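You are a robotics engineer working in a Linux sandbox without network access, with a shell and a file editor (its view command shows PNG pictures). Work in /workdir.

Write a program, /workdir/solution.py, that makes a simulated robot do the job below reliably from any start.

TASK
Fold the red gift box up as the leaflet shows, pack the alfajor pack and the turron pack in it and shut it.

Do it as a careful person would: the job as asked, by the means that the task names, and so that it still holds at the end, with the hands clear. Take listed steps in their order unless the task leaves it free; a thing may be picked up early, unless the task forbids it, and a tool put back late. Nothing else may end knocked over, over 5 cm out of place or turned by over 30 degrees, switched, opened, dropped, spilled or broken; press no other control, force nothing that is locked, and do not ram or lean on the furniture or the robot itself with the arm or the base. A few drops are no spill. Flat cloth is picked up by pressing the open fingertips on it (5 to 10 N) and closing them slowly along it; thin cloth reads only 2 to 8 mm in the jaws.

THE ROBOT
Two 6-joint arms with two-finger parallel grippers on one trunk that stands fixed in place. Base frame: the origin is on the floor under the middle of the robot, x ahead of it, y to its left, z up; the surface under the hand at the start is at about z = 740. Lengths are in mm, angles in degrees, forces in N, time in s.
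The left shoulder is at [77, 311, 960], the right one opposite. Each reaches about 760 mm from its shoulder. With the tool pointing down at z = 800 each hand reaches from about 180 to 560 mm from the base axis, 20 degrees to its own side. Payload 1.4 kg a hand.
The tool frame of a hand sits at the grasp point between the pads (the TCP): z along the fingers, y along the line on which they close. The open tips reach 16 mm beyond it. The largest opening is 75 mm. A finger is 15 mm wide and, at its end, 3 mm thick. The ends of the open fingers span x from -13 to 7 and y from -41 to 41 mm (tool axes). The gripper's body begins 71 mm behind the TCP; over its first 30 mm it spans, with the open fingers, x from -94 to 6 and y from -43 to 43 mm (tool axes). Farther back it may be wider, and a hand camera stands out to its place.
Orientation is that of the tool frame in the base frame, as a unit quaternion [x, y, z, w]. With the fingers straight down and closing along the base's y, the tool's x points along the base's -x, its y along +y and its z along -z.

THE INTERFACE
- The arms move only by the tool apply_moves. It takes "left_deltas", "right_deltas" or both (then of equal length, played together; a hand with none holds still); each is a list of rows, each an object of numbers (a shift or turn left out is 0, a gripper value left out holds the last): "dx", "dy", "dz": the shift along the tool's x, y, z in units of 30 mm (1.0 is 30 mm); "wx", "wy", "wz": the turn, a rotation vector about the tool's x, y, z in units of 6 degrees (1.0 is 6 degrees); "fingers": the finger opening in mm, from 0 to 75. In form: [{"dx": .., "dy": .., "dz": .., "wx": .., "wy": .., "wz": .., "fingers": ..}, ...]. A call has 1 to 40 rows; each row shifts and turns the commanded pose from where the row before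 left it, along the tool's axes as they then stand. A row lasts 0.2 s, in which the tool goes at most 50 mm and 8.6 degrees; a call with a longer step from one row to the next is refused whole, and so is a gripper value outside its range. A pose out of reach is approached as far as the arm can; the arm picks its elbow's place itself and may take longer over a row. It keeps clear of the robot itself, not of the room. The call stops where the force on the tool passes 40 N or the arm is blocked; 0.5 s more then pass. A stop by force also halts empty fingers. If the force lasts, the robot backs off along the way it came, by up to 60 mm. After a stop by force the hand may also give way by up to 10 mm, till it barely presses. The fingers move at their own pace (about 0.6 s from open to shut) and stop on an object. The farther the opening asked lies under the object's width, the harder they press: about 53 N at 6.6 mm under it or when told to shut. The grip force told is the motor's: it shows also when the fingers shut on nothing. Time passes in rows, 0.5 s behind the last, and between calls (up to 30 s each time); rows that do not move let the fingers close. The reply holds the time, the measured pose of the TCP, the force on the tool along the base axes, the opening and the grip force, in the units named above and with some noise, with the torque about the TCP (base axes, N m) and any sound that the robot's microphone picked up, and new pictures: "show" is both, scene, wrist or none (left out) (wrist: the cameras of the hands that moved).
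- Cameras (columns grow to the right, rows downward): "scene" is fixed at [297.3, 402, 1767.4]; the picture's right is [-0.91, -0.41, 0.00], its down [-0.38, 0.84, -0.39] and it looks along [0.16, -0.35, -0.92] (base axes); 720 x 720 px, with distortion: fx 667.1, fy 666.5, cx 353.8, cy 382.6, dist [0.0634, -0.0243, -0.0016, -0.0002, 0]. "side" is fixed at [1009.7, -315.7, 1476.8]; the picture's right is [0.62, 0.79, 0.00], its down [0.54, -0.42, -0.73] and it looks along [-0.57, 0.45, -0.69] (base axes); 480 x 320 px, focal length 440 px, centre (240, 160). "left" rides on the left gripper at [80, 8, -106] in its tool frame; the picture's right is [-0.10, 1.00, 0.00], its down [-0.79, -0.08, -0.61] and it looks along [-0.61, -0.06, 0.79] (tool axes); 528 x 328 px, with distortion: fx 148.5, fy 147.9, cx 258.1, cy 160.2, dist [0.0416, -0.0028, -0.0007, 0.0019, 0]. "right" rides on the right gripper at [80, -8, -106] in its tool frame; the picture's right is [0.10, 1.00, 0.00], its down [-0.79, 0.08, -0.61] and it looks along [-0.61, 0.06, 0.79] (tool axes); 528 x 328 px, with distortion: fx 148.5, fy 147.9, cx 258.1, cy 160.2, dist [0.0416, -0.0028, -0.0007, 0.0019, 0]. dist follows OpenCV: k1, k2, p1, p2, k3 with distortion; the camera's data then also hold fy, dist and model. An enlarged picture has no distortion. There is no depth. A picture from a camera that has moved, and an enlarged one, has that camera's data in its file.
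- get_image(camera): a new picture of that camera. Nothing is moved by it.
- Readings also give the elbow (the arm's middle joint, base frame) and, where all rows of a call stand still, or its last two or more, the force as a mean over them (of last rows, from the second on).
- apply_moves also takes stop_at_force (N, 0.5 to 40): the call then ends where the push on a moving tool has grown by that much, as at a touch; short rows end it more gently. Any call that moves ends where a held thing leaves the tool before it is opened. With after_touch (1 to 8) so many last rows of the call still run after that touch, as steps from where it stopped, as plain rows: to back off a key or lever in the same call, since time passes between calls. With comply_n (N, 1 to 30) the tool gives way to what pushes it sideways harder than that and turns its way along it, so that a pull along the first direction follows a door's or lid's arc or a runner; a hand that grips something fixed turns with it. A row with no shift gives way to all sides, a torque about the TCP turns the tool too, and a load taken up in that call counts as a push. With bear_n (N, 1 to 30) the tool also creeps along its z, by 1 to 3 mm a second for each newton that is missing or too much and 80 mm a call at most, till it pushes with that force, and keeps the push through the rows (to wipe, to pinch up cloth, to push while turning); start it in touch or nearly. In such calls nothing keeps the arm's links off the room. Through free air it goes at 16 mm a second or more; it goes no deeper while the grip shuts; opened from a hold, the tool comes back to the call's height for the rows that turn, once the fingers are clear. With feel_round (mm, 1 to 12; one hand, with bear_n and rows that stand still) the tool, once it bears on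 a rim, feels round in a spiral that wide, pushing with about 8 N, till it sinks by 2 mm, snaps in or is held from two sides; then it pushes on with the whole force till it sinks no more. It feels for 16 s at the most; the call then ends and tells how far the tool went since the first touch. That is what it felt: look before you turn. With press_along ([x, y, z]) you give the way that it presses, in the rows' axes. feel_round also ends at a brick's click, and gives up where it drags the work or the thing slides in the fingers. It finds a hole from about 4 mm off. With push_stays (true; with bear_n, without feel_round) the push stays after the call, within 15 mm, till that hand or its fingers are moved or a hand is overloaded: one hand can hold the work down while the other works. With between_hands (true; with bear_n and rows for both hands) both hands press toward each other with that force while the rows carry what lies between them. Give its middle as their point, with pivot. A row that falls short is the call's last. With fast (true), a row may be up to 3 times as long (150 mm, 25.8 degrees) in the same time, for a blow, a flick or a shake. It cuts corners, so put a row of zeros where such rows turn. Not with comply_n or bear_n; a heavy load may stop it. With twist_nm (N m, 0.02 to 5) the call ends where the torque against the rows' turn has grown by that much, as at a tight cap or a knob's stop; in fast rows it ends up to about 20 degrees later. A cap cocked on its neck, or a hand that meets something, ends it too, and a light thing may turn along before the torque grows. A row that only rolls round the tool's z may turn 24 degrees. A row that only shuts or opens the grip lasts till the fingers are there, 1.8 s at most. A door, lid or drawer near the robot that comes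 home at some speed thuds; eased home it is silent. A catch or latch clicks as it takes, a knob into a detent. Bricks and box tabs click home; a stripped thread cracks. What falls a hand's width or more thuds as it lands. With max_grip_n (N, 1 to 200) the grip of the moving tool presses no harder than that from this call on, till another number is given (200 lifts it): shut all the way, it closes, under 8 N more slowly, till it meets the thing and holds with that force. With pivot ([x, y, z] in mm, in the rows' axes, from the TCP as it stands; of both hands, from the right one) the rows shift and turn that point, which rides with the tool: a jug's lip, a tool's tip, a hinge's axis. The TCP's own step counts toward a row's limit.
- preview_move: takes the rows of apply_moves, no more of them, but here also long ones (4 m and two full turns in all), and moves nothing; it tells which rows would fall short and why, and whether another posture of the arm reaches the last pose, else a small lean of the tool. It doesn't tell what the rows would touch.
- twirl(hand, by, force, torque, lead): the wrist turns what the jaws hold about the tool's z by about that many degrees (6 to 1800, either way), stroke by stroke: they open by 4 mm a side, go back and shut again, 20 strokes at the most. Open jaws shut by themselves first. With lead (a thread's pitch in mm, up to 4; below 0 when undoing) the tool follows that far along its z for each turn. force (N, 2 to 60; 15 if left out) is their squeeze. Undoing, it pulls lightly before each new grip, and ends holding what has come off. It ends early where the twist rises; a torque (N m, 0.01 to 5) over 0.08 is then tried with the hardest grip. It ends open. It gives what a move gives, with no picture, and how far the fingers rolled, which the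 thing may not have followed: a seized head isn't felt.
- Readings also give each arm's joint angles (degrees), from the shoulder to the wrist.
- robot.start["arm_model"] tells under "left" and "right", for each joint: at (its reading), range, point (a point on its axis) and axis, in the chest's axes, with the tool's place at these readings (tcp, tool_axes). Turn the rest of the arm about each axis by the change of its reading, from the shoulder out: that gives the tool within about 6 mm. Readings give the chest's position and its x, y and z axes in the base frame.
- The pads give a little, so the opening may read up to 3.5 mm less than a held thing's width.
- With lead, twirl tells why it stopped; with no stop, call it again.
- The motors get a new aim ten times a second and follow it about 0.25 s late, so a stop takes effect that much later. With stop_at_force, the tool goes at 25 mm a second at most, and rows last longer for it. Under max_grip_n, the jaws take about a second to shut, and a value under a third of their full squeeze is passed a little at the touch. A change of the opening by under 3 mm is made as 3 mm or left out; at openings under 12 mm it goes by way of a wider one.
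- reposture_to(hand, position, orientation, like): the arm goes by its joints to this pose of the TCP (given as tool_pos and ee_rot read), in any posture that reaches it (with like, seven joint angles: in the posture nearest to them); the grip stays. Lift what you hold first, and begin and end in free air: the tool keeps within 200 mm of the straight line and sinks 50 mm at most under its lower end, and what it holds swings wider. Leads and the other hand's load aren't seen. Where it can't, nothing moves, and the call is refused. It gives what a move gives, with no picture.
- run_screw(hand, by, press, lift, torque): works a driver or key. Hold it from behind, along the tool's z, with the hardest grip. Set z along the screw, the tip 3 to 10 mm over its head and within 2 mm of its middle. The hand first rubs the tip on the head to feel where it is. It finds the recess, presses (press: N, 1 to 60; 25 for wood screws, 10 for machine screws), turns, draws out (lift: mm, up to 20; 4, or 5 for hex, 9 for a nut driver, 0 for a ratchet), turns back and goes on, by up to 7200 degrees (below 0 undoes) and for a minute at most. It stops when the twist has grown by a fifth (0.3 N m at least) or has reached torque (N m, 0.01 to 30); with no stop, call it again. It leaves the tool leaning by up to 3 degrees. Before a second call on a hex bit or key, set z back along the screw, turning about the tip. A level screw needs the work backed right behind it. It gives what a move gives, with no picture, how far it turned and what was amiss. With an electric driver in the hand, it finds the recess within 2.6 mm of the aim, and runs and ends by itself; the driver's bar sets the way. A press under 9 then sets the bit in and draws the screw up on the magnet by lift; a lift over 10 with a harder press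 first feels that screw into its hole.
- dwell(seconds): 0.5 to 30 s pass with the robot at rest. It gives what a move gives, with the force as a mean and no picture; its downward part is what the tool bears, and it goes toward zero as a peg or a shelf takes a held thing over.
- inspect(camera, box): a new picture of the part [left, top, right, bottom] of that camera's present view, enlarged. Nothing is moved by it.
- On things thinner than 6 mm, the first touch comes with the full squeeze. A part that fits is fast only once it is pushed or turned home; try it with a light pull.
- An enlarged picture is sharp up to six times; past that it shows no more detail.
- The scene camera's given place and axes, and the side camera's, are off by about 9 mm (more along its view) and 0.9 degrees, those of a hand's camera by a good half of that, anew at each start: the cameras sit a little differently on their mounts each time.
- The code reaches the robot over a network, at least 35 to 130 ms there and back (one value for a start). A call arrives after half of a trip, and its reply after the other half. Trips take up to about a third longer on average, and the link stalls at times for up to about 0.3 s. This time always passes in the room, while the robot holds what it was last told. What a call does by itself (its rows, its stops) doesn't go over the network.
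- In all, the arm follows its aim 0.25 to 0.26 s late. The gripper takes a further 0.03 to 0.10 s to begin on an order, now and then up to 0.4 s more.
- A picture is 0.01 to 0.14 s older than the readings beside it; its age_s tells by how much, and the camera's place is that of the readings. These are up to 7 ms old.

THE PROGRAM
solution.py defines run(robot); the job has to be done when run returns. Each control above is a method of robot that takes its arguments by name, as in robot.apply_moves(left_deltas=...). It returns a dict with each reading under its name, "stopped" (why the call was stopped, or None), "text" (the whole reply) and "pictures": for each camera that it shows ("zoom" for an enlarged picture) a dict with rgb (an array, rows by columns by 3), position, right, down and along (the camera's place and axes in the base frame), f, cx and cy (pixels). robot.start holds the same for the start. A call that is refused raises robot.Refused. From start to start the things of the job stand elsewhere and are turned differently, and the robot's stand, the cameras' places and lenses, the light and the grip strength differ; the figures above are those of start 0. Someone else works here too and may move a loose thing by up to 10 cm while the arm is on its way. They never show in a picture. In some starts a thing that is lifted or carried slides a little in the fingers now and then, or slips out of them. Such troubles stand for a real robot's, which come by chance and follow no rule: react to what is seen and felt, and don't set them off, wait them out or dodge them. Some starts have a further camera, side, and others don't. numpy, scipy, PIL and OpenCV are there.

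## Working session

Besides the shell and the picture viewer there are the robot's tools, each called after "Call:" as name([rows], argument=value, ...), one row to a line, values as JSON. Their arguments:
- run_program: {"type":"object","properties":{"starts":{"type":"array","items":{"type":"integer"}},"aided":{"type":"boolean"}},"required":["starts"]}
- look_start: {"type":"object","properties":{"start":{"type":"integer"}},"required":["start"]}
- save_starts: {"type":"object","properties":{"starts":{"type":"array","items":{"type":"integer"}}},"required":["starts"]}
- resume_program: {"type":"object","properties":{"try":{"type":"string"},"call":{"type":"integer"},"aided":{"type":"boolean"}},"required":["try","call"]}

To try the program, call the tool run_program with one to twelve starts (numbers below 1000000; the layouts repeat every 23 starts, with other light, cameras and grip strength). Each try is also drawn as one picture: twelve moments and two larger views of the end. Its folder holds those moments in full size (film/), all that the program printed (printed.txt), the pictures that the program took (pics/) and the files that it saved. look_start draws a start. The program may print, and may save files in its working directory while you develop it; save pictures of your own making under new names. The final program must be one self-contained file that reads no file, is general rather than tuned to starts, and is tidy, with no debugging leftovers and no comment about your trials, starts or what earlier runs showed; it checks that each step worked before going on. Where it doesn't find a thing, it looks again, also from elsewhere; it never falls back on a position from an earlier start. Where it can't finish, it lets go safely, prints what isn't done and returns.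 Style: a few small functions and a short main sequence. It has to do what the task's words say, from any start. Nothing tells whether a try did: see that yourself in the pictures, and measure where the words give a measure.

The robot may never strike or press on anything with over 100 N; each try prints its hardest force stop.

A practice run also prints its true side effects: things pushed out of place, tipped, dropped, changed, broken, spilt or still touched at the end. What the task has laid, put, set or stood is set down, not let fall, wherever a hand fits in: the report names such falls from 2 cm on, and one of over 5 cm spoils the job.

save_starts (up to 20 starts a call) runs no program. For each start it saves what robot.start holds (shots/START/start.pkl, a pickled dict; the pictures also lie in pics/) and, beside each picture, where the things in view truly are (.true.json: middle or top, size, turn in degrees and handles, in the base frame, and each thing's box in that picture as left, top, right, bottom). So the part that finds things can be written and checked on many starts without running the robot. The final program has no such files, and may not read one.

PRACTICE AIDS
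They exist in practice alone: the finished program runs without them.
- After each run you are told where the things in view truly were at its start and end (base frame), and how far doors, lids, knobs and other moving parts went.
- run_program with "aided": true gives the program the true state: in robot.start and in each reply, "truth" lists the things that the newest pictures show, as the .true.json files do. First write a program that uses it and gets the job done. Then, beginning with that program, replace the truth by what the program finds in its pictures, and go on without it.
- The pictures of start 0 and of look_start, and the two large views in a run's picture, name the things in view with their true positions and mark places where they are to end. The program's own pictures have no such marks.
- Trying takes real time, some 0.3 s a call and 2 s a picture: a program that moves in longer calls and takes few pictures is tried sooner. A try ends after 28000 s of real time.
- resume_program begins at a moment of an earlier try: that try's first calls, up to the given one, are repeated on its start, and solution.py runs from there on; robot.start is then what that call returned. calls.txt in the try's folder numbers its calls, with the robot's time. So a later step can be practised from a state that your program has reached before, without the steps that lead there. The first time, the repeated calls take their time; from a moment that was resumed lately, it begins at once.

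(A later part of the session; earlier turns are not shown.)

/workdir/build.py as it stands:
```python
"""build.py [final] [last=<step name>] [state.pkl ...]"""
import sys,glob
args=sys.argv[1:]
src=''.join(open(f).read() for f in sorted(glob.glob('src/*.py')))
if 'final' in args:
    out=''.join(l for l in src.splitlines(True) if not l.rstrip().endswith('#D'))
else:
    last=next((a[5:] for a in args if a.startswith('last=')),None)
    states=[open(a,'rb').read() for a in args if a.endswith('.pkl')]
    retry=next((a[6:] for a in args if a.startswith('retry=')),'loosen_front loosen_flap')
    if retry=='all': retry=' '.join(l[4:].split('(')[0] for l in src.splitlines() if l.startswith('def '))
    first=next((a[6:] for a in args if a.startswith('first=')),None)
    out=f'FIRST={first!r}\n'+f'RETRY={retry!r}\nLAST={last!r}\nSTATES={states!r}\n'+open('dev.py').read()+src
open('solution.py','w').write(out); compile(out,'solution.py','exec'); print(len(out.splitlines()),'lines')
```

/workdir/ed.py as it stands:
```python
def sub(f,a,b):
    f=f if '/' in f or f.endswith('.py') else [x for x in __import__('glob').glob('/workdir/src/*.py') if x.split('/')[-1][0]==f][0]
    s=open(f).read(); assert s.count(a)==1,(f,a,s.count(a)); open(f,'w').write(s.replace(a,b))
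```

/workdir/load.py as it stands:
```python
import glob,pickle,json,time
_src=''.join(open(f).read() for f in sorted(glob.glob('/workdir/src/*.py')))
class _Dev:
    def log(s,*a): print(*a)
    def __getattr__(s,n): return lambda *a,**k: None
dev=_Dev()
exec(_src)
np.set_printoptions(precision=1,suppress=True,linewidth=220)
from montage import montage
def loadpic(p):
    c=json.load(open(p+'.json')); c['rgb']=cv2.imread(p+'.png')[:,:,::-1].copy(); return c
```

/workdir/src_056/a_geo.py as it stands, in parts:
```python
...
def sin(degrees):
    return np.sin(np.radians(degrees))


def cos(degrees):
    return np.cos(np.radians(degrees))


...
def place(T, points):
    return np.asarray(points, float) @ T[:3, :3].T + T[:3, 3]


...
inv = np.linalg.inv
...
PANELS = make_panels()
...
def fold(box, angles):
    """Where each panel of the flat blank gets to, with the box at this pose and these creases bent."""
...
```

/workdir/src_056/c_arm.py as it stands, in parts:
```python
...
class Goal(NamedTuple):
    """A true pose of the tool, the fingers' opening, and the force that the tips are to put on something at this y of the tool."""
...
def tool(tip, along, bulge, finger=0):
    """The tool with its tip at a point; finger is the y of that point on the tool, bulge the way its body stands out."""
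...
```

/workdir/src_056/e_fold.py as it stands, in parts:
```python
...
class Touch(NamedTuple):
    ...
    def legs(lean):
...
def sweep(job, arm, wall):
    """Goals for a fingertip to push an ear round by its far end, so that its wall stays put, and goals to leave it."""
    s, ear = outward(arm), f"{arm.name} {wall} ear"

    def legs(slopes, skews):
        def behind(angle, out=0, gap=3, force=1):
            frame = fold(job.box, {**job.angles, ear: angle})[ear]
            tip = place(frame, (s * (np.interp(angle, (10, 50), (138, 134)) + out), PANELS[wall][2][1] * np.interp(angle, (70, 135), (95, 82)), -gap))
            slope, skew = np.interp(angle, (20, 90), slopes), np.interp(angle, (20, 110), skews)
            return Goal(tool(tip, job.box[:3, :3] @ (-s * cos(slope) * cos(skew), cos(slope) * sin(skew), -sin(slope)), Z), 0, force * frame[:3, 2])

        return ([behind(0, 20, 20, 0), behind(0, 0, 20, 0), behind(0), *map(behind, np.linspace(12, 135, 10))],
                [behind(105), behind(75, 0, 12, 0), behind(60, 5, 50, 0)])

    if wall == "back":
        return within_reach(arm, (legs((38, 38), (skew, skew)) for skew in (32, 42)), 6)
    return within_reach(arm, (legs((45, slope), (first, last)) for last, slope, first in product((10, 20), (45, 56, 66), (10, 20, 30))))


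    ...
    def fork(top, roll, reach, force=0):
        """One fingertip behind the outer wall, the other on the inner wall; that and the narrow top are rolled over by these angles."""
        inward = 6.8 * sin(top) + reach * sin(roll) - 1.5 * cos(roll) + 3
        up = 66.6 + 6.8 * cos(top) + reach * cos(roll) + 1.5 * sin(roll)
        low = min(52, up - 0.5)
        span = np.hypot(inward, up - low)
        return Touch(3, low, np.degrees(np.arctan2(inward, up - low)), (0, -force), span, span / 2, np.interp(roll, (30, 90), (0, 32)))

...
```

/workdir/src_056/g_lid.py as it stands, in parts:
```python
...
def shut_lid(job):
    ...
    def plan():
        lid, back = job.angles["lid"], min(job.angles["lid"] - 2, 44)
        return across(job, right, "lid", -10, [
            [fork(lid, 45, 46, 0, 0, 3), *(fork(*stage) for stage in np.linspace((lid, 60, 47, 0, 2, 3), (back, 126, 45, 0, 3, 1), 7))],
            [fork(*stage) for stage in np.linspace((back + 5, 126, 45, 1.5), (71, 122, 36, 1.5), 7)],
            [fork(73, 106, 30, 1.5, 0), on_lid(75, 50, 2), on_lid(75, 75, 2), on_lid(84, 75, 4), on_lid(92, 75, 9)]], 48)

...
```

```bash
cd /workdir && export OMP_NUM_THREADS=1 && cat ed.py && python3 - <<'E'
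exec(open('ed.py').read())
sub('e','''    def legs(slopes, skews):
        def behind(angle, out=0, gap=3, force=1):
            frame = fold(job.box, {**job.angles, ear: angle})[ear]
            tip = place(frame, (s * (np.interp(angle, (10, 50), (138, 134)) + out), PANELS[wall][2][1] * np.interp(angle, (70, 135), (95, 82)), -gap))
            slope, skew = np.interp(angle, (20, 90), slopes), np.interp(angle, (20, 110), skews)
            return Goal(tool(tip, job.box[:3, :3] @ (-s * cos(slope) * cos(skew), cos(slope) * sin(skew), -sin(slope)), Z), 0, force * frame[:3, 2])
''','''    def legs(slopes, skews, level, tilt):
        def behind(angle, out=0, gap=3, force=1):
            frame = fold(job.box, {**job.angles, ear: angle})[ear]
            tip = place(frame, (s * (np.interp(angle, (10, 50), (138, 134)) + out), np.interp(angle, (70, 135), (level, np.sign(level) * 82)), -gap))
            slope, skew = np.interp(angle, (20, 90), slopes), np.interp(angle, (20, 110), skews)
            along = (-s * cos(slope) * cos(skew), cos(slope) * sin(skew), -sin(slope))
            return Goal(job.box @ tool(place(inv(job.box), tip), along, Z - np.interp(angle, (20, 90), (tilt, 0)) * Y), 0, force * frame[:3, 2])
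''')
sub('e','''legs((38, 38), (skew, skew)) for''','''legs((38, 38), (skew, skew), 95, 0) for''')
sub('e','''(legs((45, slope), (first, last)) for last''','''(legs((45, slope), (first, last), -81, 0.35) for last''')
sub('e','''push an ear round by its far end, so that its wall stays put''','''push an ear round by its far end and low down, so that its wall stays put''')
sub('g','''[fork(lid, 45, 46, 0, 0, 3), *(fork(*stage) for stage in np.linspace((lid, 60, 47, 0, 2, 3), (back, 126, 45, 0, 3, 1), 7))]''',
'''[fork(lid, 45, 50, 0, 0, 3), *(fork(*stage) for stage in np.linspace((lid, 60, 51, 0, 2, 3), (back, 126, 46, 0, 3, 1), 7))]''')
E
python3 t28.py "[0,3,4,7,15,22]" | cut -c1-300; cat fake.py | head -70
```

```text
def sub(f,a,b):
    f=f if '/' in f or f.endswith('.py') else [x for x in __import__('glob').glob('/workdir/src/*.py') if x.split('/')[-1][0]==f][0]
    s=open(f).read(); assert s.count(a)==1,(f,a,s.count(a)); open(f,'w').write(s.replace(a,b))
0 t=391 raise_front_wall [  6 246 228 174  11  30]; fold_left_ears [  6 168 221 340  99  27]
3 t=403 loosen_front [  6 168 223 474  99  11]; raise_front_wall [  6 246 229 174  11  30]; fold_left_ears [  6 168 210 357  99  27]; fold_right_ears [  4 238 223 356  99  27]; close_right_side [  6 205 226 251  40  20]
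4 t=395 raise_front_wall [  6 246 238 174  11  30]; fold_left_ears [  5 168 166 365  99  27]; fold_wings [  0 261 278 150  58  71]
7 t=392 raise_front_wall [  6 246 300 172  10  30]; fold_left_ears [  6 168 246 340  99  27]; pack_alfajor [  4 205 226 455  99  40]
15 t=407 raise_front_wall [  6 246 229 174  11  30]; fold_left_ears [  5 168 166 365  99  27]; fold_wings [  0 261 275 150  58  71]
22 t=398 raise_front_wall [  6 246 204 174  11  30]; fold_left_ears [  6 168 184 334  99  27]; close_right_side [  8 168 200 251  39  20]
# offline dry run: ideal robot; per call: joint room, wrist x, wrist gap, gripper gap, lowest body point, panels touched
exec(open('load.py').read())
from scipy.spatial import cKDTree
def _box(x0,x1,y0,y1,z0,z1,d=5):
    g=np.stack(np.meshgrid(*[np.linspace(a,b,max(2,int(abs(b-a)/d)+1)) for a,b in((x0,x1),(y0,y1),(z0,z1))],indexing='ij'),-1)
    m=np.ones(g.shape[:3],bool); m[1:-1,1:-1,1:-1]=False; return g[m]
_BODY=np.concatenate([_box(-95,7,-47,47,-86,-60),_box(75,101,-21,21,-134,-106),_box(-14,75,-4,4,-128,-120),
    np.array([(-44+30*cos(a),30*sin(a),z) for a in range(0,360,12) for z in range(-170,-86,6)])])
_ZS=np.arange(16,-60,-3.)
_FING=np.array([(x,y,z) for z in _ZS for x in np.linspace(np.interp(-z,(-16,35,50),(-5,-50,-95)),7,int(4+(16-z)/4)) for y in(0,np.interp(-z,(-16,10,50),(2.5,7.5,27)))])
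def gripper_points(w):
    F=_FING.copy(); F[:,1]=np.minimum(47,F[:,1]+w/2); return np.concatenate([F,F*(1,-1,1),_BODY])
_SPH=np.array([(cos(a)*cos(b),sin(a)*cos(b),sin(b)) for a in range(0,360,15) for b in range(-75,76,15)])
class Fake:
    class Refused(Exception): pass
    def __init__(s):
        s.T={}; s.w={'left':75,'right':75}; s.track=[]; s.t=0; s.n=0
        for h,sd in(('left',1),('right',-1)): s.T[h]=Arm(h,sd).parked(np.array([300,0,1800.])).pose
        s.start=s.reply()
    def reply(s):
        r=dict(text='click' if s.low() else '',stopped=None,clock=s.t)
        for h in s.T:
            r[h+'_tool_pos']=s.T[h][:3,3]; r[h+'_ee_rot']=Rotation.from_matrix(s.T[h][:3,:3]).as_quat(); r[h+'_contact_force']=[0,0,10]; r[h+'_gripper_width']=max(s.w[h],s.held); r[h+'_grasp_force']=0
        return r
    held=2
    def low(s): return any(place(T,(1,0,16))[2]<757 for T in s.T.values())
    def apply_moves(s,fast=False,**kw):
        import inspect
        rows={h:kw[h+'_deltas'] for h in s.T if h+'_deltas' in kw}; s.n+=1
        who='/'.join(f.function for f in inspect.stack()[2:5][::-1] if f.function not in('trial','<module>'))+':'+''.join(h[0] for h in rows)
        for i in range(len(next(iter(rows.values())))):
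            for h,R in rows.items():
                g=lambda *k: np.array([R[i].get(a,0) for a in k]); d,t=g('dx','dy','dz')*30,g('wx','wy','wz')*6
                assert np.linalg.norm(d)<(150 if fast else 50) and np.linalg.norm(t)<(25.8 if fast else 8.6),(d,t)
                T0=s.T[h]; s.T[h]=s.T[h]@pose(d,t); s.w[h]=R[i].get('fingers',s.w[h]) if kw.get("max_grip_n",200)>15 or kw.get("max_grip_n")==3 else max(R[i].get('fingers',s.w[h]),s.hold(h))
            s.t+=.2; s.track.append((s.n,who,dict(s.T),dict(s.w),s.job.box,dict(s.job.angles)))
        s.t+=.5; return s.reply()
    def hold(s,h): return min(s.w[h],66)
    def dwell(s,seconds): s.t+=seconds; return s.reply()
def locate(job,arms=(),free=(),turn=0):
    for k in free: job.angles.setdefault(k,0)
    return 0
def side_look(job): go(job,{job.rig.right: Goal(job.box @ tool((190, 0, 110), (-cos(28), 0.3, -sin(28)), Z), 75)})
_init=Rig.__init__
def _i(s,r): _init(s,r); s.scene_pose=pose((300,0,1800))
Rig.__init__=_i
dev.log=lambda *a:None
_press=press
def press(job,goals,height=CARD):
    job.rig.move({arm: [Goal(raised(goal.pose, 6), goal.fingers)] for arm, goal in goals.items()})
    job.rig.move({arm: [Goal(goal.pose), Goal(goal.pose,goal.fingers)] for arm, goal in goals.items()}, 10)
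    assert all(a.room(g)>0 for a,g in goals.items())
def touched(P,box,angles):
    out=set()
    for name,F in fold(box,angles).items():
        if name is None: continue
        q=place(inv(F),P); q=q[abs(q[:,2]-1.5)<3]; c=OUTLINES[name][:,:2].astype(np.float32)
        q=q[(q[:,:2]>c.min(0)).all(1)&(q[:,:2]<c.max(0)).all(1)]
        if any(cv2.pointPolygonTest(c,(float(x),float(y)),False)>0 for x,y,_ in q): out.add(''.join(w[0] for w in name.split()[:-1]).upper()+name.split()[-1])
    return out
def report(job,verbose=False):
    F=job.rig.robot; out={}; hits={}; names={}; last=None
    for n,who,T1,w,box,angles in F.track:
      for k in((.33,.67,1) if verbose and last else(1,)):
        T={h:last[h]@pose(*[k*v for v in step(last[h],T1[h])]) if last else T1[h] for h in T1}
        W={};G={};A={}
        for a in job.rig.arms:
            q=a.joints(T[a.name]); fr=a.chain(q); W[a.name]=np.linspace(fr[3][:3,3],fr[4][:3,3],5); G[a.name]=place(T[a.name],gripper_points(w[a.name]))
            A[a.name]=(np.concatenate([W[a.name][::2],np.linspace(fr[2][:3,3],fr[3][:3,3],6)])[:,None]+42*_SPH).reshape(-1,3)
        row=[min(np.minimum(a.joints(T[a.name])-LIMITS[0],LIMITS[1]-a.joints(T[a.name])).min() for a in job.rig.arms),
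```

```bash
cd /workdir && python3 build.py retry=all && rm -rf src_058 && cp -r src src_058
```

```text
1594 lines
```

Call:
run_program(starts=[92,97,98,99,100,101,102,104,106,107,108,110], aided=true)

```text
start 92: the program ran to its end; ended at 605 s after 355 calls; force stops 0; side effects: none; picture: runs/058_start92/film.png
truly, at the start (base frame, mm): red gift box middle [480.0, 84.0, 741.0], turned 8.0 degrees; alfajor pack middle [490.0, -194.0, 758.0], turned 90.0 degrees; red gift box inside top [479.0, 88.0, 743.0], turned 8.0 degrees; turron pack middle [400.0, -194.0, 758.0], turned 90.0 degrees; red gift box left back ear middle [353.0, 158.0, 741.0], turned to 0.0 degrees (shut 90.0, open 0.0); red gift box left wall top middle [320.0, 62.0, 741.0], turned to 0.0 degrees (shut 90.0, open 0.0); red gift box left inner wall middle [285.0, 57.0, 741.0], turned to 0.0 degrees (shut 90.0, open 0.0); red gift box left outer wall middle [355.0, 67.0, 741.0], turned to -0.0 degrees (shut 90.0, open 0.0); red gift box left lid wing middle [350.0, 250.0, 741.0], turned to 0.0 degrees (shut 90.0, open 0.0); red gift box back wall middle [467.0, 175.0, 741.0], turned to -0.0 degrees (shut 90.0, open 0.0); red gift box left front ear middle [377.0, -21.0, 741.0], turned to -0.0 degrees (shut 90.0, open 0.0); red gift box lid middle [455.0, 264.0, 741.0], turned to -0.0 degrees (shut 90.0, open 0.0); red gift box front wall middle [493.0, -6.0, 741.0], turned to 0.0 degrees (shut 90.0, open 0.0); red gift box tuck flap middle [443.0, 349.0, 741.0], turned to -0.0 degrees (shut 90.0, open 0.0); red gift box right back ear middle [583.0, 190.0, 741.0], turned to 0.0 degrees (shut 90.0, open 0.0); red gift box right lid wing middle [560.0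, 279.0, 741.0], turned to 0.0 degrees (shut 90.0, open 0.0)
truly, at the end (base frame, mm): red gift box middle [445.0, 52.0, 741.0], turned -87.0 degrees; alfajor pack middle [448.0, 80.0, 753.0], turned 3.0 degrees; red gift box inside top [449.0, 52.0, 743.0], turned -87.0 degrees; turron pack middle [451.0, 20.0, 753.0], turned 3.0 degrees; red gift box left wall top middle [441.0, 142.0, 807.0], turned to 81.7 degrees (shut 90.0, open 0.0); red gift box left front ear middle [408.0, 141.0, 773.0], turned to 89.5 degrees (shut 90.0, open 0.0); red gift box left outer wall middle [441.0, 146.0, 774.0], turned to 89.6 degrees (shut 90.0, open 0.0); red gift box left inner wall middle [441.0, 139.0, 775.0], turned to 97.6 degrees (shut 90.0, open 0.0); red gift box left lid wing middle [442.0, 135.0, 780.0], turned to 89.1 degrees (shut 90.0, open 0.0); sweets board middle [445.0, -194.0, 744.0], turned 90.0 degrees; red gift box left back ear middle [473.0, 144.0, 772.0], turned to 89.5 degrees (shut 90.0, open 0.0)
truly, parts that move: red gift box left back ear turns from 90 (shut) to 0 (open) degrees: 0 at the start, -9.1 to 133.3 on the way, 89.5 at the end; red gift box left wall top turns from 90 (shut) to 0 (open) degrees: 0 at the start, -0.4 to 98.2 on the way, 81.7 at the end; red gift box left inner wall turns from 90 (shut) to 0 (open) degrees: 0 at the start, 0 to 108.1 on the way, 97.6 at the end; red gift box left outer wall turns from 90 (shut) to 0 (open) degrees: -0 at the start, -0 to 90.3 on the way, 89.6 at the end; red gift box left lid wing turns from 90 (shut) to 0 (open) degrees: 0 at the start, 0 to 123.2 on the way, 89.1 at the end; red gift box back wall turns from 90 (shut) to 0 (open) degrees: -0 at the start, -0.2 to 139.3 on the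 way, 91.2 at the end; red gift box left front ear turns from 90 (shut) to 0 (open) degrees: -0 at the start, -0.6 to 136.3 on the way, 89.5 at the end; red gift box lid turns from 90 (shut) to 0 (open) degrees: -0 at the start, -2.5 to 91.2 on the way, 91.1 at the end

start 97: the program ran to its end; ended at 805 s after 474 calls; force stops 0; side effects: none; picture: runs/058_start97/film.png
truly, at the start (base frame, mm): red gift box middle [436.0, 165.0, 741.0], turned -73.0 degrees; alfajor pack middle [379.0, -212.0, 758.0], turned -73.0 degrees; red gift box inside top [439.0, 166.0, 743.0], turned -73.0 degrees; turron pack middle [464.0, -186.0, 758.0], turned -73.0 degrees; red gift box front wall middle [348.0, 139.0, 741.0], turned to 0.0 degrees (shut 90.0, open 0.0); red gift box right front ear middle [382.0, 28.0, 741.0], turned to -0.0 degrees (shut 90.0, open 0.0); red gift box left front ear middle [316.0, 251.0, 741.0], turned to -0.0 degrees (shut 90.0, open 0.0); red gift box right outer wall middle [471.0, 44.0, 741.0], turned to -0.0 degrees (shut 90.0, open 0.0); red gift box left outer wall middle [400.0, 286.0, 741.0], turned to -0.0 degrees (shut 90.0, open 0.0); red gift box right wall top middle [482.0, 10.0, 741.0], turned to 0.0 degrees (shut 90.0, open 0.0); red gift box left wall top middle [389.0, 320.0, 741.0], turned to 0.0 degrees (shut 90.0, open 0.0); red gift box back wall middle [523.0, 191.0, 741.0], turned to -0.0 degrees (shut 90.0, open 0.0); red gift box right inner wall middle [492.0, -24.0, 741.0], turned to 0.0 degrees (shut 90.0, open 0.0); red gift box left inner wall middle [379.0, 354.0, 741.0], turned to 0.0 degrees (shut 90.0, open 0.0); red gift box right back ear middle [555.0, 79.0, 741.0], turned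 to 0.0 degrees (shut 90.0, open 0.0); red gift box left back ear middle [489.0, 302.0, 741.0], turned to 0.0 degrees (shut 90.0, open 0.0)
truly, at the end (base frame, mm): red gift box middle [416.0, 70.0, 741.0], turned -90.0 degrees; alfajor pack middle [420.0, 103.0, 753.0], turned 1.0 degrees; red gift box inside top [420.0, 70.0, 743.0], turned -90.0 degrees; turron pack middle [419.0, 40.0, 753.0], turned 0.0 degrees; sweets board middle [430.0, -206.0, 744.0], turned -72.0 degrees; red gift box left wall top middle [416.0, 160.0, 807.0], turned to 89.0 degrees (shut 90.0, open 0.0); red gift box left front ear middle [383.0, 160.0, 773.0], turned to 89.5 degrees (shut 90.0, open 0.0); red gift box left outer wall middle [416.0, 163.0, 774.0], turned to 89.6 degrees (shut 90.0, open 0.0); red gift box left inner wall middle [416.0, 156.0, 775.0], turned to 90.3 degrees (shut 90.0, open 0.0); red gift box left lid wing middle [417.0, 152.0, 780.0], turned to 89.1 degrees (shut 90.0, open 0.0)
truly, parts that move: red gift box front wall turns from 90 (shut) to 0 (open) degrees: 0 at the start, 0 to 131 on the way, 89.2 at the end; red gift box right front ear turns from 90 (shut) to 0 (open) degrees: -0 at the start, -0 to 133.4 on the way, 89.5 at the end; red gift box left front ear turns from 90 (shut) to 0 (open) degrees: -0 at the start, -0 to 136.1 on the way, 89.5 at the end; red gift box right outer wall turns from 90 (shut) to 0 (open) degrees: -0 at the start, -0 to 96.2 on the way, 89.7 at the end; red gift box left outer wall turns from 90 (shut) to 0 (open) degrees: -0 at the start, -0 to 90.4 on the way, 89.6 at the end; red gift box right wall top turns from 90 (shut) to 0 (open) degrees: 0 at the start, -0.5 to 80.5 on the way, 76.8 at the end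; red gift box left wall top turns from 90 (shut) to 0 (open) degrees: 0 at the start, -0.3 to 98.3 on the way, 89 at the end; red gift box back wall turns from 90 (shut) to 0 (open) degrees: -0 at the start, -0 to 134.5 on the way, 91.2 at the end

start 98: the program ran to its end; ended at 747 s after 446 calls; force stops 0; side effects: none; picture: runs/058_start98/film.png
truly, at the start (base frame, mm): red gift box middle [442.0, 113.0, 741.0], turned -122.0 degrees; alfajor pack middle [537.0, -306.0, 758.0], turned 93.0 degrees; red gift box inside top [445.0, 111.0, 743.0], turned -122.0 degrees; turron pack middle [447.0, -311.0, 758.0], turned 93.0 degrees; red gift box right front ear middle [304.0, 62.0, 741.0], turned to -0.0 degrees (shut 90.0, open 0.0); red gift box front wall middle [365.0, 161.0, 741.0], turned to 0.0 degrees (shut 90.0, open 0.0); red gift box right outer wall middle [376.0, 6.0, 741.0], turned to -0.0 degrees (shut 90.0, open 0.0); red gift box right wall top middle [357.0, -24.0, 741.0], turned to 0.0 degrees (shut 90.0, open 0.0); red gift box right inner wall middle [338.0, -54.0, 741.0], turned to 0.0 degrees (shut 90.0, open 0.0); red gift box left front ear middle [427.0, 260.0, 741.0], turned to -0.0 degrees (shut 90.0, open 0.0); red gift box right back ear middle [457.0, -33.0, 741.0], turned to 0.0 degrees (shut 90.0, open 0.0); red gift box back wall middle [520.0, 65.0, 741.0], turned to -0.0 degrees (shut 90.0, open 0.0); red gift box left outer wall middle [509.0, 220.0, 741.0], turned to -0.0 degrees (shut 90.0, open 0.0); red gift box left wall top middle [528.0, 251.0, 741.0], turned to 0.0 degrees (shut 90.0, open 0.0); red gift box left back ear middle [580.0, 164.0, 741.0], turned to 0.0 degrees (shut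 90.0, open 0.0); red gift box left inner wall middle [546.0, 281.0, 741.0], turned to 0.0 degrees (shut 90.0, open 0.0)
truly, at the end (base frame, mm): red gift box middle [451.0, 39.0, 741.0], turned -91.0 degrees; alfajor pack middle [456.0, 69.0, 753.0], turned 179.0 degrees; red gift box inside top [455.0, 39.0, 743.0], turned -91.0 degrees; turron pack middle [455.0, 7.0, 753.0], turned 178.0 degrees; sweets board middle [492.0, -308.0, 744.0], turned 93.0 degrees; red gift box left wall top middle [453.0, 129.0, 807.0], turned to 82.3 degrees (shut 90.0, open 0.0); red gift box left front ear middle [420.0, 130.0, 773.0], turned to 89.5 degrees (shut 90.0, open 0.0); red gift box left outer wall middle [453.0, 132.0, 774.0], turned to 89.6 degrees (shut 90.0, open 0.0); red gift box left inner wall middle [453.0, 125.0, 775.0], turned to 97.0 degrees (shut 90.0, open 0.0); red gift box left lid wing middle [454.0, 121.0, 780.0], turned to 89.1 degrees (shut 90.0, open 0.0)
truly, parts that move: red gift box right front ear turns from 90 (shut) to 0 (open) degrees: -0 at the start, -0 to 132.5 on the way, 89.5 at the end; red gift box front wall turns from 90 (shut) to 0 (open) degrees: 0 at the start, 0 to 133.9 on the way, 89.2 at the end; red gift box right outer wall turns from 90 (shut) to 0 (open) degrees: -0 at the start, -0 to 95 on the way, 89.7 at the end; red gift box right wall top turns from 90 (shut) to 0 (open) degrees: 0 at the start, -0.3 to 82 on the way, 79.5 at the end; red gift box right inner wall turns from 90 (shut) to 0 (open) degrees: 0 at the start, 0 to 112.3 on the way, 99.7 at the end; red gift box left front ear turns from 90 (shut) to 0 (open) degrees: -0 at the start, -0 to 140.2 on the way, 89.5 at the end; red gift box right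 back ear turns from 90 (shut) to 0 (open) degrees: 0 at the start, -5.9 to 129.3 on the way, 89.5 at the end; red gift box back wall turns from 90 (shut) to 0 (open) degrees: -0 at the start, -0.2 to 137.7 on the way, 91.2 at the end

start 99: the program ran to its end; ended at 568 s after 324 calls; force stops 0; side effects: none; picture: runs/058_start99/film.png
truly, at the start (base frame, mm): red gift box middle [497.0, 104.0, 741.0], turned -3.0 degrees; alfajor pack middle [556.0, -221.0, 758.0], turned 104.0 degrees; red gift box inside top [497.0, 108.0, 743.0], turned -3.0 degrees; turron pack middle [469.0, -243.0, 758.0], turned 104.0 degrees; red gift box left inner wall middle [300.0, 114.0, 741.0], turned to -0.0 degrees (shut 90.0, open 0.0); red gift box left wall top middle [335.0, 113.0, 741.0], turned to -0.0 degrees (shut 90.0, open 0.0); red gift box left outer wall middle [371.0, 111.0, 741.0], turned to -0.0 degrees (shut 90.0, open 0.0); red gift box left back ear middle [386.0, 200.0, 741.0], turned to 0.0 degrees (shut 90.0, open 0.0); red gift box left front ear middle [376.0, 20.0, 741.0], turned to -0.0 degrees (shut 90.0, open 0.0); red gift box left lid wing middle [400.0, 292.0, 741.0], turned to 0.0 degrees (shut 90.0, open 0.0); red gift box back wall middle [502.0, 196.0, 741.0], turned to -0.0 degrees (shut 90.0, open 0.0); red gift box front wall middle [492.0, 13.0, 741.0], turned to 0.0 degrees (shut 90.0, open 0.0); red gift box lid middle [506.0, 286.0, 741.0], turned to -0.0 degrees (shut 90.0, open 0.0); red gift box right back ear middle [618.0, 189.0, 741.0], turned to 0.0 degrees (shut 90.0, open 0.0); red gift box right outer wall middle [623.0, 98.0, 741.0], turned to -0.0 degrees (shut 90.0, open 0.0); red gift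 box tuck flap middle [511.0, 372.0, 741.0], turned to -0.0 degrees (shut 90.0, open 0.0)
truly, at the end (base frame, mm): red gift box middle [437.0, 38.0, 741.0], turned -83.0 degrees; alfajor pack middle [434.0, 68.0, 753.0], turned -174.0 degrees; red gift box inside top [441.0, 38.0, 743.0], turned -83.0 degrees; turron pack middle [445.0, 7.0, 753.0], turned -173.0 degrees; red gift box left wall top middle [426.0, 127.0, 807.0], turned to 81.6 degrees (shut 90.0, open 0.0); red gift box left front ear middle [394.0, 123.0, 773.0], turned to 89.5 degrees (shut 90.0, open 0.0); red gift box left outer wall middle [426.0, 130.0, 774.0], turned to 89.6 degrees (shut 90.0, open 0.0); red gift box left inner wall middle [427.0, 123.0, 776.0], turned to 97.7 degrees (shut 90.0, open 0.0); red gift box left lid wing middle [428.0, 120.0, 780.0], turned to 89.1 degrees (shut 90.0, open 0.0); sweets board middle [512.0, -232.0, 744.0], turned 104.0 degrees; red gift box left back ear middle [458.0, 131.0, 772.0], turned to 89.5 degrees (shut 90.0, open 0.0)
truly, parts that move: red gift box left inner wall turns from 90 (shut) to 0 (open) degrees: -0 at the start, -0.1 to 107.2 on the way, 97.7 at the end; red gift box left wall top turns from 90 (shut) to 0 (open) degrees: -0 at the start, -0.3 to 98.3 on the way, 81.6 at the end; red gift box left outer wall turns from 90 (shut) to 0 (open) degrees: -0 at the start, -0 to 90.3 on the way, 89.6 at the end; red gift box left back ear turns from 90 (shut) to 0 (open) degrees: 0 at the start, -7 to 131.3 on the way, 89.5 at the end; red gift box left front ear turns from 90 (shut) to 0 (open) degrees: -0 at the start, -0.2 to 137.3 on the way, 89.5 at the end; red gift box left lid wing turns from 90 (shut) to 0 (open)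 degrees: 0 at the start, 0 to 108.1 on the way, 89.1 at the end; red gift box back wall turns from 90 (shut) to 0 (open) degrees: -0 at the start, -0.1 to 138.3 on the way, 91.2 at the end; red gift box front wall turns from 90 (shut) to 0 (open) degrees: 0 at the start, 0 to 134.2 on the way, 89.2 at the end

start 100: the program ran to its end; ended at 606 s after 344 calls; force stops 0; side effects: none; picture: runs/058_start100/film.png
truly, at the start (base frame, mm): red gift box middle [539.0, 106.0, 741.0], turned 27.0 degrees; alfajor pack middle [407.0, -253.0, 758.0], turned -134.0 degrees; red gift box inside top [537.0, 110.0, 743.0], turned 27.0 degrees; turron pack middle [471.0, -316.0, 758.0], turned -134.0 degrees; sweets board middle [439.0, -284.0, 744.0], turned -134.0 degrees; red gift box tuck flap middle [416.0, 344.0, 741.0], turned to -0.0 degrees (shut 90.0, open 0.0); red gift box left front ear middle [478.0, -27.0, 741.0], turned to -0.0 degrees (shut 90.0, open 0.0); red gift box left inner wall middle [364.0, 15.0, 741.0], turned to 0.0 degrees (shut 90.0, open 0.0); red gift box left wall top middle [396.0, 32.0, 741.0], turned to 0.0 degrees (shut 90.0, open 0.0); red gift box lid middle [455.0, 267.0, 741.0], turned to -0.0 degrees (shut 90.0, open 0.0); red gift box left outer wall middle [427.0, 48.0, 741.0], turned to -0.0 degrees (shut 90.0, open 0.0); red gift box right lid wing middle [549.0, 317.0, 741.0], turned to 0.0 degrees (shut 90.0, open 0.0); red gift box left lid wing middle [361.0, 219.0, 741.0], turned to 0.0 degrees (shut 90.0, open 0.0); red gift box front wall middle [581.0, 25.0, 741.0], turned to 0.0 degrees (shut 90.0, open 0.0); red gift box left back ear middle [394.0, 133.0, 741.0], turned to 0.0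 degrees (shut 90.0, open 0.0); red gift box back wall middle [497.0, 188.0, 741.0], turned to -0.0 degrees (shut 90.0, open 0.0)
truly, at the end (base frame, mm): red gift box middle [421.0, 58.0, 741.0], turned -86.0 degrees; alfajor pack middle [423.0, 88.0, 753.0], turned -176.0 degrees; red gift box inside top [425.0, 58.0, 743.0], turned -86.0 degrees; turron pack middle [427.0, 26.0, 753.0], turned -175.0 degrees; sweets board middle [439.0, -284.0, 744.0], turned -134.0 degrees; red gift box left wall top middle [415.0, 147.0, 807.0], turned to 80.6 degrees (shut 90.0, open 0.0); red gift box left front ear middle [382.0, 145.0, 773.0], turned to 89.5 degrees (shut 90.0, open 0.0); red gift box left outer wall middle [415.0, 151.0, 774.0], turned to 89.6 degrees (shut 90.0, open 0.0); red gift box left inner wall middle [415.0, 144.0, 776.0], turned to 98.7 degrees (shut 90.0, open 0.0); red gift box left lid wing middle [416.0, 140.0, 780.0], turned to 89.1 degrees (shut 90.0, open 0.0); red gift box left back ear middle [447.0, 150.0, 772.0], turned to 89.5 degrees (shut 90.0, open 0.0)
truly, parts that move: red gift box tuck flap turns from 90 (shut) to 0 (open) degrees: -0 at the start, -12.5 to 128.8 on the way, 88.5 at the end; red gift box left front ear turns from 90 (shut) to 0 (open) degrees: -0 at the start, -1.7 to 135.7 on the way, 89.5 at the end; red gift box left inner wall turns from 90 (shut) to 0 (open) degrees: 0 at the start, 0 to 108.7 on the way, 98.7 at the end; red gift box left wall top turns from 90 (shut) to 0 (open) degrees: 0 at the start, -0.5 to 98.3 on the way, 80.6 at the end; red gift box lid turns from 90 (shut) to 0 (open) degrees: -0 at the start, -2.4 to 91.1 on the way, 91.1 at the end; red gift box left outer wall turns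 from 90 (shut) to 0 (open) degrees: -0 at the start, -0.1 to 90.4 on the way, 89.6 at the end; red gift box right lid wing turns from 90 (shut) to 0 (open) degrees: 0 at the start, -2.5 to 104.5 on the way, 89.1 at the end; red gift box left lid wing turns from 90 (shut) to 0 (open) degrees: 0 at the start, 0 to 127.4 on the way, 89.1 at the end

start 101: the program ran to its end; ended at 524 s after 330 calls; force stops 0; side effects: sweet alfajor was dropped, not set down; alfajor pack was let fall 7 cm into its place; picture: runs/058_start101/film.png
truly, at the start (base frame, mm): red gift box middle [462.0, 107.0, 741.0], turned -48.0 degrees; alfajor pack middle [494.0, -148.0, 758.0], turned 177.0 degrees; red gift box inside top [465.0, 110.0, 743.0], turned -48.0 degrees; turron pack middle [488.0, -238.0, 758.0], turned 177.0 degrees; red gift box left front ear middle [317.0, 133.0, 741.0], turned to -0.0 degrees (shut 90.0, open 0.0); red gift box front wall middle [394.0, 46.0, 741.0], turned to 0.0 degrees (shut 90.0, open 0.0); red gift box left outer wall middle [378.0, 201.0, 741.0], turned to -0.0 degrees (shut 90.0, open 0.0); red gift box left wall top middle [354.0, 228.0, 741.0], turned to 0.0 degrees (shut 90.0, open 0.0); sweets board middle [491.0, -193.0, 744.0], turned 177.0 degrees; red gift box left inner wall middle [330.0, 254.0, 741.0], turned to 0.0 degrees (shut 90.0, open 0.0); red gift box right front ear middle [473.0, -39.0, 741.0], turned to -0.0 degrees (shut 90.0, open 0.0); red gift box left back ear middle [451.0, 254.0, 741.0], turned to 0.0 degrees (shut 90.0, open 0.0); red gift box back wall middle [530.0, 169.0, 741.0], turned to -0.0 degrees (shut 90.0, open 0.0); red gift box right outer wall middle [547.0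, 14.0, 741.0], turned to -0.0 degrees (shut 90.0, open 0.0); red gift box right wall top middle [571.0, -13.0, 741.0], turned to 0.0 degrees (shut 90.0, open 0.0); red gift box right inner wall middle [594.0, -39.0, 741.0], turned to 0.0 degrees (shut 90.0, open 0.0)
truly, at the end (base frame, mm): red gift box middle [431.0, 63.0, 741.0], turned -86.0 degrees; alfajor pack middle [412.0, -116.0, 756.0], turned -178.0 degrees; red gift box inside top [435.0, 64.0, 743.0], turned -86.0 degrees; turron pack middle [488.0, -238.0, 758.0], turned 177.0 degrees; red gift box left lid wing middle [485.0, 173.0, 865.0], turned to 0.2 degrees (shut 90.0, open 0.0); red gift box left wall top middle [426.0, 153.0, 807.0], turned to 82.8 degrees (shut 90.0, open 0.0); red gift box left front ear middle [393.0, 151.0, 773.0], turned to 89.5 degrees (shut 90.0, open 0.0); red gift box left outer wall middle [425.0, 157.0, 774.0], turned to 89.6 degrees (shut 90.0, open 0.0); red gift box left inner wall middle [426.0, 150.0, 775.0], turned to 96.5 degrees (shut 90.0, open 0.0)
truly, parts that move: red gift box left front ear turns from 90 (shut) to 0 (open) degrees: -0 at the start, -2.1 to 137.3 on the way, 89.5 at the end; red gift box front wall turns from 90 (shut) to 0 (open) degrees: 0 at the start, -0.1 to 135.4 on the way, 89.1 at the end; red gift box left outer wall turns from 90 (shut) to 0 (open) degrees: -0 at the start, -0 to 90.3 on the way, 89.6 at the end; red gift box left wall top turns from 90 (shut) to 0 (open) degrees: 0 at the start, -0.4 to 98.5 on the way, 82.8 at the end; red gift box left inner wall turns from 90 (shut) to 0 (open) degrees: 0 at the start, -0.1 to 108 on the way, 96.5 at the end; red gift box right front ear turns from 90 (shut) to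 0 (open) degrees: -0 at the start, -2.1 to 131.5 on the way, 89.5 at the end; red gift box left back ear turns from 90 (shut) to 0 (open) degrees: 0 at the start, -6.3 to 133.1 on the way, 89.5 at the end; red gift box back wall turns from 90 (shut) to 0 (open) degrees: -0 at the start, -0.2 to 137.9 on the way, 89.1 at the end
Stopped while pack_alfajor: the alfajor is not to be seen. Not done: pack_alfajor, pack_turron, fold_flap, fold_wings, lead_wings_in, shut_lid.

start 102: the program ran to its end; ended at 610 s after 365 calls; force stops 1, the hardest at 40 N; side effects: none; picture: runs/058_start102/film.png
truly, at the start (base frame, mm): red gift box middle [488.0, 144.0, 741.0], turned 23.0 degrees; alfajor pack middle [410.0, -126.0, 758.0], turned -153.0 degrees; red gift box inside top [487.0, 148.0, 743.0], turned 23.0 degrees; turron pack middle [452.0, -206.0, 758.0], turned -153.0 degrees; red gift box left back ear middle [346.0, 181.0, 741.0], turned to 0.0 degrees (shut 90.0, open 0.0); red gift box left wall top middle [340.0, 80.0, 741.0], turned to 0.0 degrees (shut 90.0, open 0.0); red gift box left inner wall middle [308.0, 66.0, 741.0], turned to 0.0 degrees (shut 90.0, open 0.0); red gift box left lid wing middle [319.0, 269.0, 741.0], turned to 0.0 degrees (shut 90.0, open 0.0); red gift box left outer wall middle [373.0, 94.0, 741.0], turned to -0.0 degrees (shut 90.0, open 0.0); red gift box back wall middle [452.0, 228.0, 741.0], turned to -0.0 degrees (shut 90.0, open 0.0); red gift box lid middle [416.0, 311.0, 741.0], turned to -0.0 degrees (shut 90.0, open 0.0); red gift box left front ear middle [418.0, 15.0, 741.0], turned to -0.0 degrees (shut 90.0, open 0.0); red gift box tuck flap middle [382.0, 390.0, 741.0],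 turned to -0.0 degrees (shut 90.0, open 0.0); red gift box front wall middle [525.0, 60.0, 741.0], turned to 0.0 degrees (shut 90.0, open 0.0); red gift box right back ear middle [559.0, 273.0, 741.0], turned to 0.0 degrees (shut 90.0, open 0.0); red gift box right lid wing middle [514.0, 353.0, 741.0], turned to 0.0 degrees (shut 90.0, open 0.0)
truly, at the end (base frame, mm): red gift box middle [419.0, 82.0, 741.0], turned -88.0 degrees; alfajor pack middle [421.0, 114.0, 753.0], turned -176.0 degrees; red gift box inside top [423.0, 82.0, 743.0], turned -88.0 degrees; turron pack middle [424.0, 51.0, 753.0], turned -177.0 degrees; red gift box left wall top middle [415.0, 172.0, 807.0], turned to 81.1 degrees (shut 90.0, open 0.0); red gift box left front ear middle [382.0, 171.0, 773.0], turned to 89.5 degrees (shut 90.0, open 0.0); red gift box left outer wall middle [415.0, 175.0, 774.0], turned to 89.6 degrees (shut 90.0, open 0.0); red gift box left inner wall middle [415.0, 168.0, 776.0], turned to 98.2 degrees (shut 90.0, open 0.0); red gift box left lid wing middle [416.0, 164.0, 780.0], turned to 89.1 degrees (shut 90.0, open 0.0); sweets board middle [431.0, -166.0, 744.0], turned -153.0 degrees; red gift box left back ear middle [447.0, 173.0, 772.0], turned to 89.5 degrees (shut 90.0, open 0.0)
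truly, parts that move: red gift box left back ear turns from 90 (shut) to 0 (open) degrees: 0 at the start, -11.5 to 134.1 on the way, 89.5 at the end; red gift box left wall top turns from 90 (shut) to 0 (open) degrees: 0 at the start, -0.3 to 98.6 on the way, 81.1 at the end; red gift box left inner wall turns from 90 (shut) to 0 (open) degrees: 0 at the start, 0 to 111 on the way, 98.2 at the end; red gift box left lid wing turns from 90 (shut) to 0 (open) degrees: 0 at the start, -0.9 to 132.1 on the way, 89.1 at the end; red gift box left outer wall turns from 90 (shut) to 0 (open) degrees: -0 at the start, -0 to 90.4 on the way, 89.6 at the end; red gift box back wall turns from 90 (shut) to 0 (open) degrees: -0 at the start, -0.1 to 140.4 on the way, 91.2 at the end; red gift box lid turns from 90 (shut) to 0 (open) degrees: -0 at the start, -2.6 to 91.2 on the way, 91.1 at the end; red gift box left front ear turns from 90 (shut) to 0 (open) degrees: -0 at the start, -1.1 to 134.9 on the way, 89.5 at the end

start 104: the program ran to its end; ended at 613 s after 374 calls; force stops 0; side effects: none; picture: runs/058_start104/film.png
truly, at the start (base frame, mm): red gift box middle [461.0, 180.0, 741.0], turned 67.0 degrees; alfajor pack middle [396.0, -216.0, 758.0], turned -85.0 degrees; red gift box inside top [457.0, 181.0, 743.0], turned 67.0 degrees; turron pack middle [486.0, -209.0, 758.0], turned -85.0 degrees; red gift box right lid wing middle [334.0, 348.0, 741.0], turned to 0.0 degrees (shut 90.0, open 0.0); red gift box tuck flap middle [214.0, 283.0, 741.0], turned to -0.0 degrees (shut 90.0, open 0.0); red gift box lid middle [293.0, 250.0, 741.0], turned to -0.0 degrees (shut 90.0, open 0.0); red gift box right back ear middle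 [423.0, 322.0, 741.0], turned to 0.0 degrees (shut 90.0, open 0.0); sweets board middle [441.0, -213.0, 744.0], turned -85.0 degrees; red gift box back wall middle [376.0, 215.0, 741.0], turned to -0.0 degrees (shut 90.0, open 0.0); red gift box right inner wall middle [537.0, 362.0, 741.0], turned to 0.0 degrees (shut 90.0, open 0.0); red gift box right wall top middle [523.0, 329.0, 741.0], turned to 0.0 degrees (shut 90.0, open 0.0); red gift box right outer wall middle [510.0, 296.0, 741.0], turned to -0.0 degrees (shut 90.0, open 0.0); red gift box left lid wing middle [252.0, 152.0, 741.0], turned to 0.0 degrees (shut 90.0, open 0.0)
truly, at the end (base frame, mm): red gift box middle [416.0, 67.0, 741.0], turned -88.0 degrees; alfajor pack middle [419.0, 95.0, 753.0], turned -177.0 degrees; red gift box inside top [420.0, 67.0, 743.0], turned -88.0 degrees; turron pack middle [421.0, 36.0, 753.0], turned -177.0 degrees; red gift box left wall top middle [413.0, 157.0, 807.0], turned to 84.4 degrees (shut 90.0, open 0.0); red gift box left front ear middle [380.0, 156.0, 773.0], turned to 89.5 degrees (shut 90.0, open 0.0); sweets board middle [441.0, -213.0, 744.0], turned -85.0 degrees; red gift box left outer wall middle [413.0, 161.0, 774.0], turned to 89.6 degrees (shut 90.0, open 0.0); red gift box left inner wall middle [413.0, 153.0, 775.0], turned to 95.0 degrees (shut 90.0, open 0.0); red gift box left lid wing middle [414.0, 149.0, 780.0], turned to 89.1 degrees (shut 90.0, open 0.0)
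truly, parts that move: red gift box right lid wing turns from 90 (shut) to 0 (open) degrees: 0 at the start, -2 to 122.8 on the way, 89.1 at the end; red gift box tuck flap turns from 90 (shut) to 0 (open) degrees: -0 at the start, -13.7 to 127.8 on the way, 88.5 at the end; red gift box lid turns from 90 (shut) to 0 (open) degrees: -0 at the start, -2.7 to 91.1 on the way, 91.1 at the end; red gift box right back ear turns from 90 (shut) to 0 (open) degrees: 0 at the start, -8.1 to 129.4 on the way, 89.5 at the end; red gift box back wall turns from 90 (shut) to 0 (open) degrees: -0 at the start, -0.4 to 138.8 on the way, 91.2 at the end; red gift box right inner wall turns from 90 (shut) to 0 (open) degrees: 0 at the start, 0 to 112.9 on the way, 99 at the end; red gift box right wall top turns from 90 (shut) to 0 (open) degrees: 0 at the start, -0.3 to 86.1 on the way, 80.3 at the end; red gift box right outer wall turns from 90 (shut) to 0 (open) degrees: -0 at the start, -0 to 94.8 on the way, 89.7 at the end

start 106: the program ran to its end; ended at 662 s after 411 calls; force stops 0; side effects: none; picture: runs/058_start106/film.png
truly, at the start (base frame, mm): red gift box middle [447.0, 143.0, 741.0], turned -117.0 degrees; alfajor pack middle [441.0, -197.0, 758.0], turned 179.0 degrees; red gift box inside top [450.0, 141.0, 743.0], turned -117.0 degrees; turron pack middle [439.0, -287.0, 758.0], turned 179.0 degrees; red gift box front wall middle [366.0, 185.0, 741.0], turned to 0.0 degrees (shut 90.0, open 0.0); red gift box right front ear middle [313.0, 81.0, 741.0], turned to -0.0 degrees (shut 90.0, open 0.0); red gift box left front ear middle [420.0, 287.0, 741.0], turned to -0.0 degrees (shut 90.0, open 0.0); red gift box right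 outer wall middle [389.0, 31.0, 741.0], turned to -0.0 degrees (shut 90.0, open 0.0); red gift box left outer wall middle [505.0, 254.0, 741.0], turned to -0.0 degrees (shut 90.0, open 0.0); red gift box right wall top middle [372.0, -1.0, 741.0], turned to 0.0 degrees (shut 90.0, open 0.0); red gift box back wall middle [528.0, 100.0, 741.0], turned to -0.0 degrees (shut 90.0, open 0.0); red gift box left wall top middle [521.0, 286.0, 741.0], turned to 0.0 degrees (shut 90.0, open 0.0); red gift box right inner wall middle [356.0, -32.0, 741.0], turned to 0.0 degrees (shut 90.0, open 0.0); red gift box right back ear middle [473.0, -2.0, 741.0], turned to 0.0 degrees (shut 90.0, open 0.0); red gift box left back ear middle [580.0, 204.0, 741.0], turned to 0.0 degrees (shut 90.0, open 0.0); red gift box left inner wall middle [538.0, 318.0, 741.0], turned to 0.0 degrees (shut 90.0, open 0.0)
truly, at the end (base frame, mm): red gift box middle [440.0, 51.0, 741.0], turned -89.0 degrees; alfajor pack middle [444.0, 82.0, 753.0], turned -178.0 degrees; red gift box inside top [444.0, 51.0, 743.0], turned -89.0 degrees; turron pack middle [445.0, 19.0, 753.0], turned -180.0 degrees; sweets board middle [440.0, -242.0, 744.0], turned 179.0 degrees; red gift box left wall top middle [439.0, 141.0, 807.0], turned to 81.9 degrees (shut 90.0, open 0.0); red gift box left front ear middle [406.0, 140.0, 773.0], turned to 89.5 degrees (shut 90.0, open 0.0); red gift box left outer wall middle [439.0, 144.0, 774.0], turned to 89.6 degrees (shut 90.0, open 0.0); red gift box left inner wall middle [439.0, 137.0, 775.0], turned to 97.4 degrees (shut 90.0, open 0.0); red gift box left lid wing middle [440.0, 133.0, 780.0], turned to 89.1 degrees (shut 90.0, open 0.0)
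truly, parts that move: red gift box front wall turns from 90 (shut) to 0 (open) degrees: 0 at the start, 0 to 135.2 on the way, 89.2 at the end; red gift box right front ear turns from 90 (shut) to 0 (open) degrees: -0 at the start, -1.7 to 129.7 on the way, 89.5 at the end; red gift box left front ear turns from 90 (shut) to 0 (open) degrees: -0 at the start, -1.7 to 136.7 on the way, 89.5 at the end; red gift box right outer wall turns from 90 (shut) to 0 (open) degrees: -0 at the start, -0 to 95.1 on the way, 89.6 at the end; red gift box left outer wall turns from 90 (shut) to 0 (open) degrees: -0 at the start, -0 to 90.3 on the way, 89.6 at the end; red gift box right wall top turns from 90 (shut) to 0 (open) degrees: 0 at the start, -0.3 to 90.3 on the way, 80.9 at the end; red gift box back wall turns from 90 (shut) to 0 (open) degrees: -0 at the start, -0 to 139.8 on the way, 91.2 at the end; red gift box left wall top turns from 90 (shut) to 0 (open) degrees: 0 at the start, -0.5 to 98.3 on the way, 81.9 at the end

start 107: the program ran to its end; ended at 672 s after 424 calls; force stops 0; side effects: none; picture: runs/058_start107/film.png
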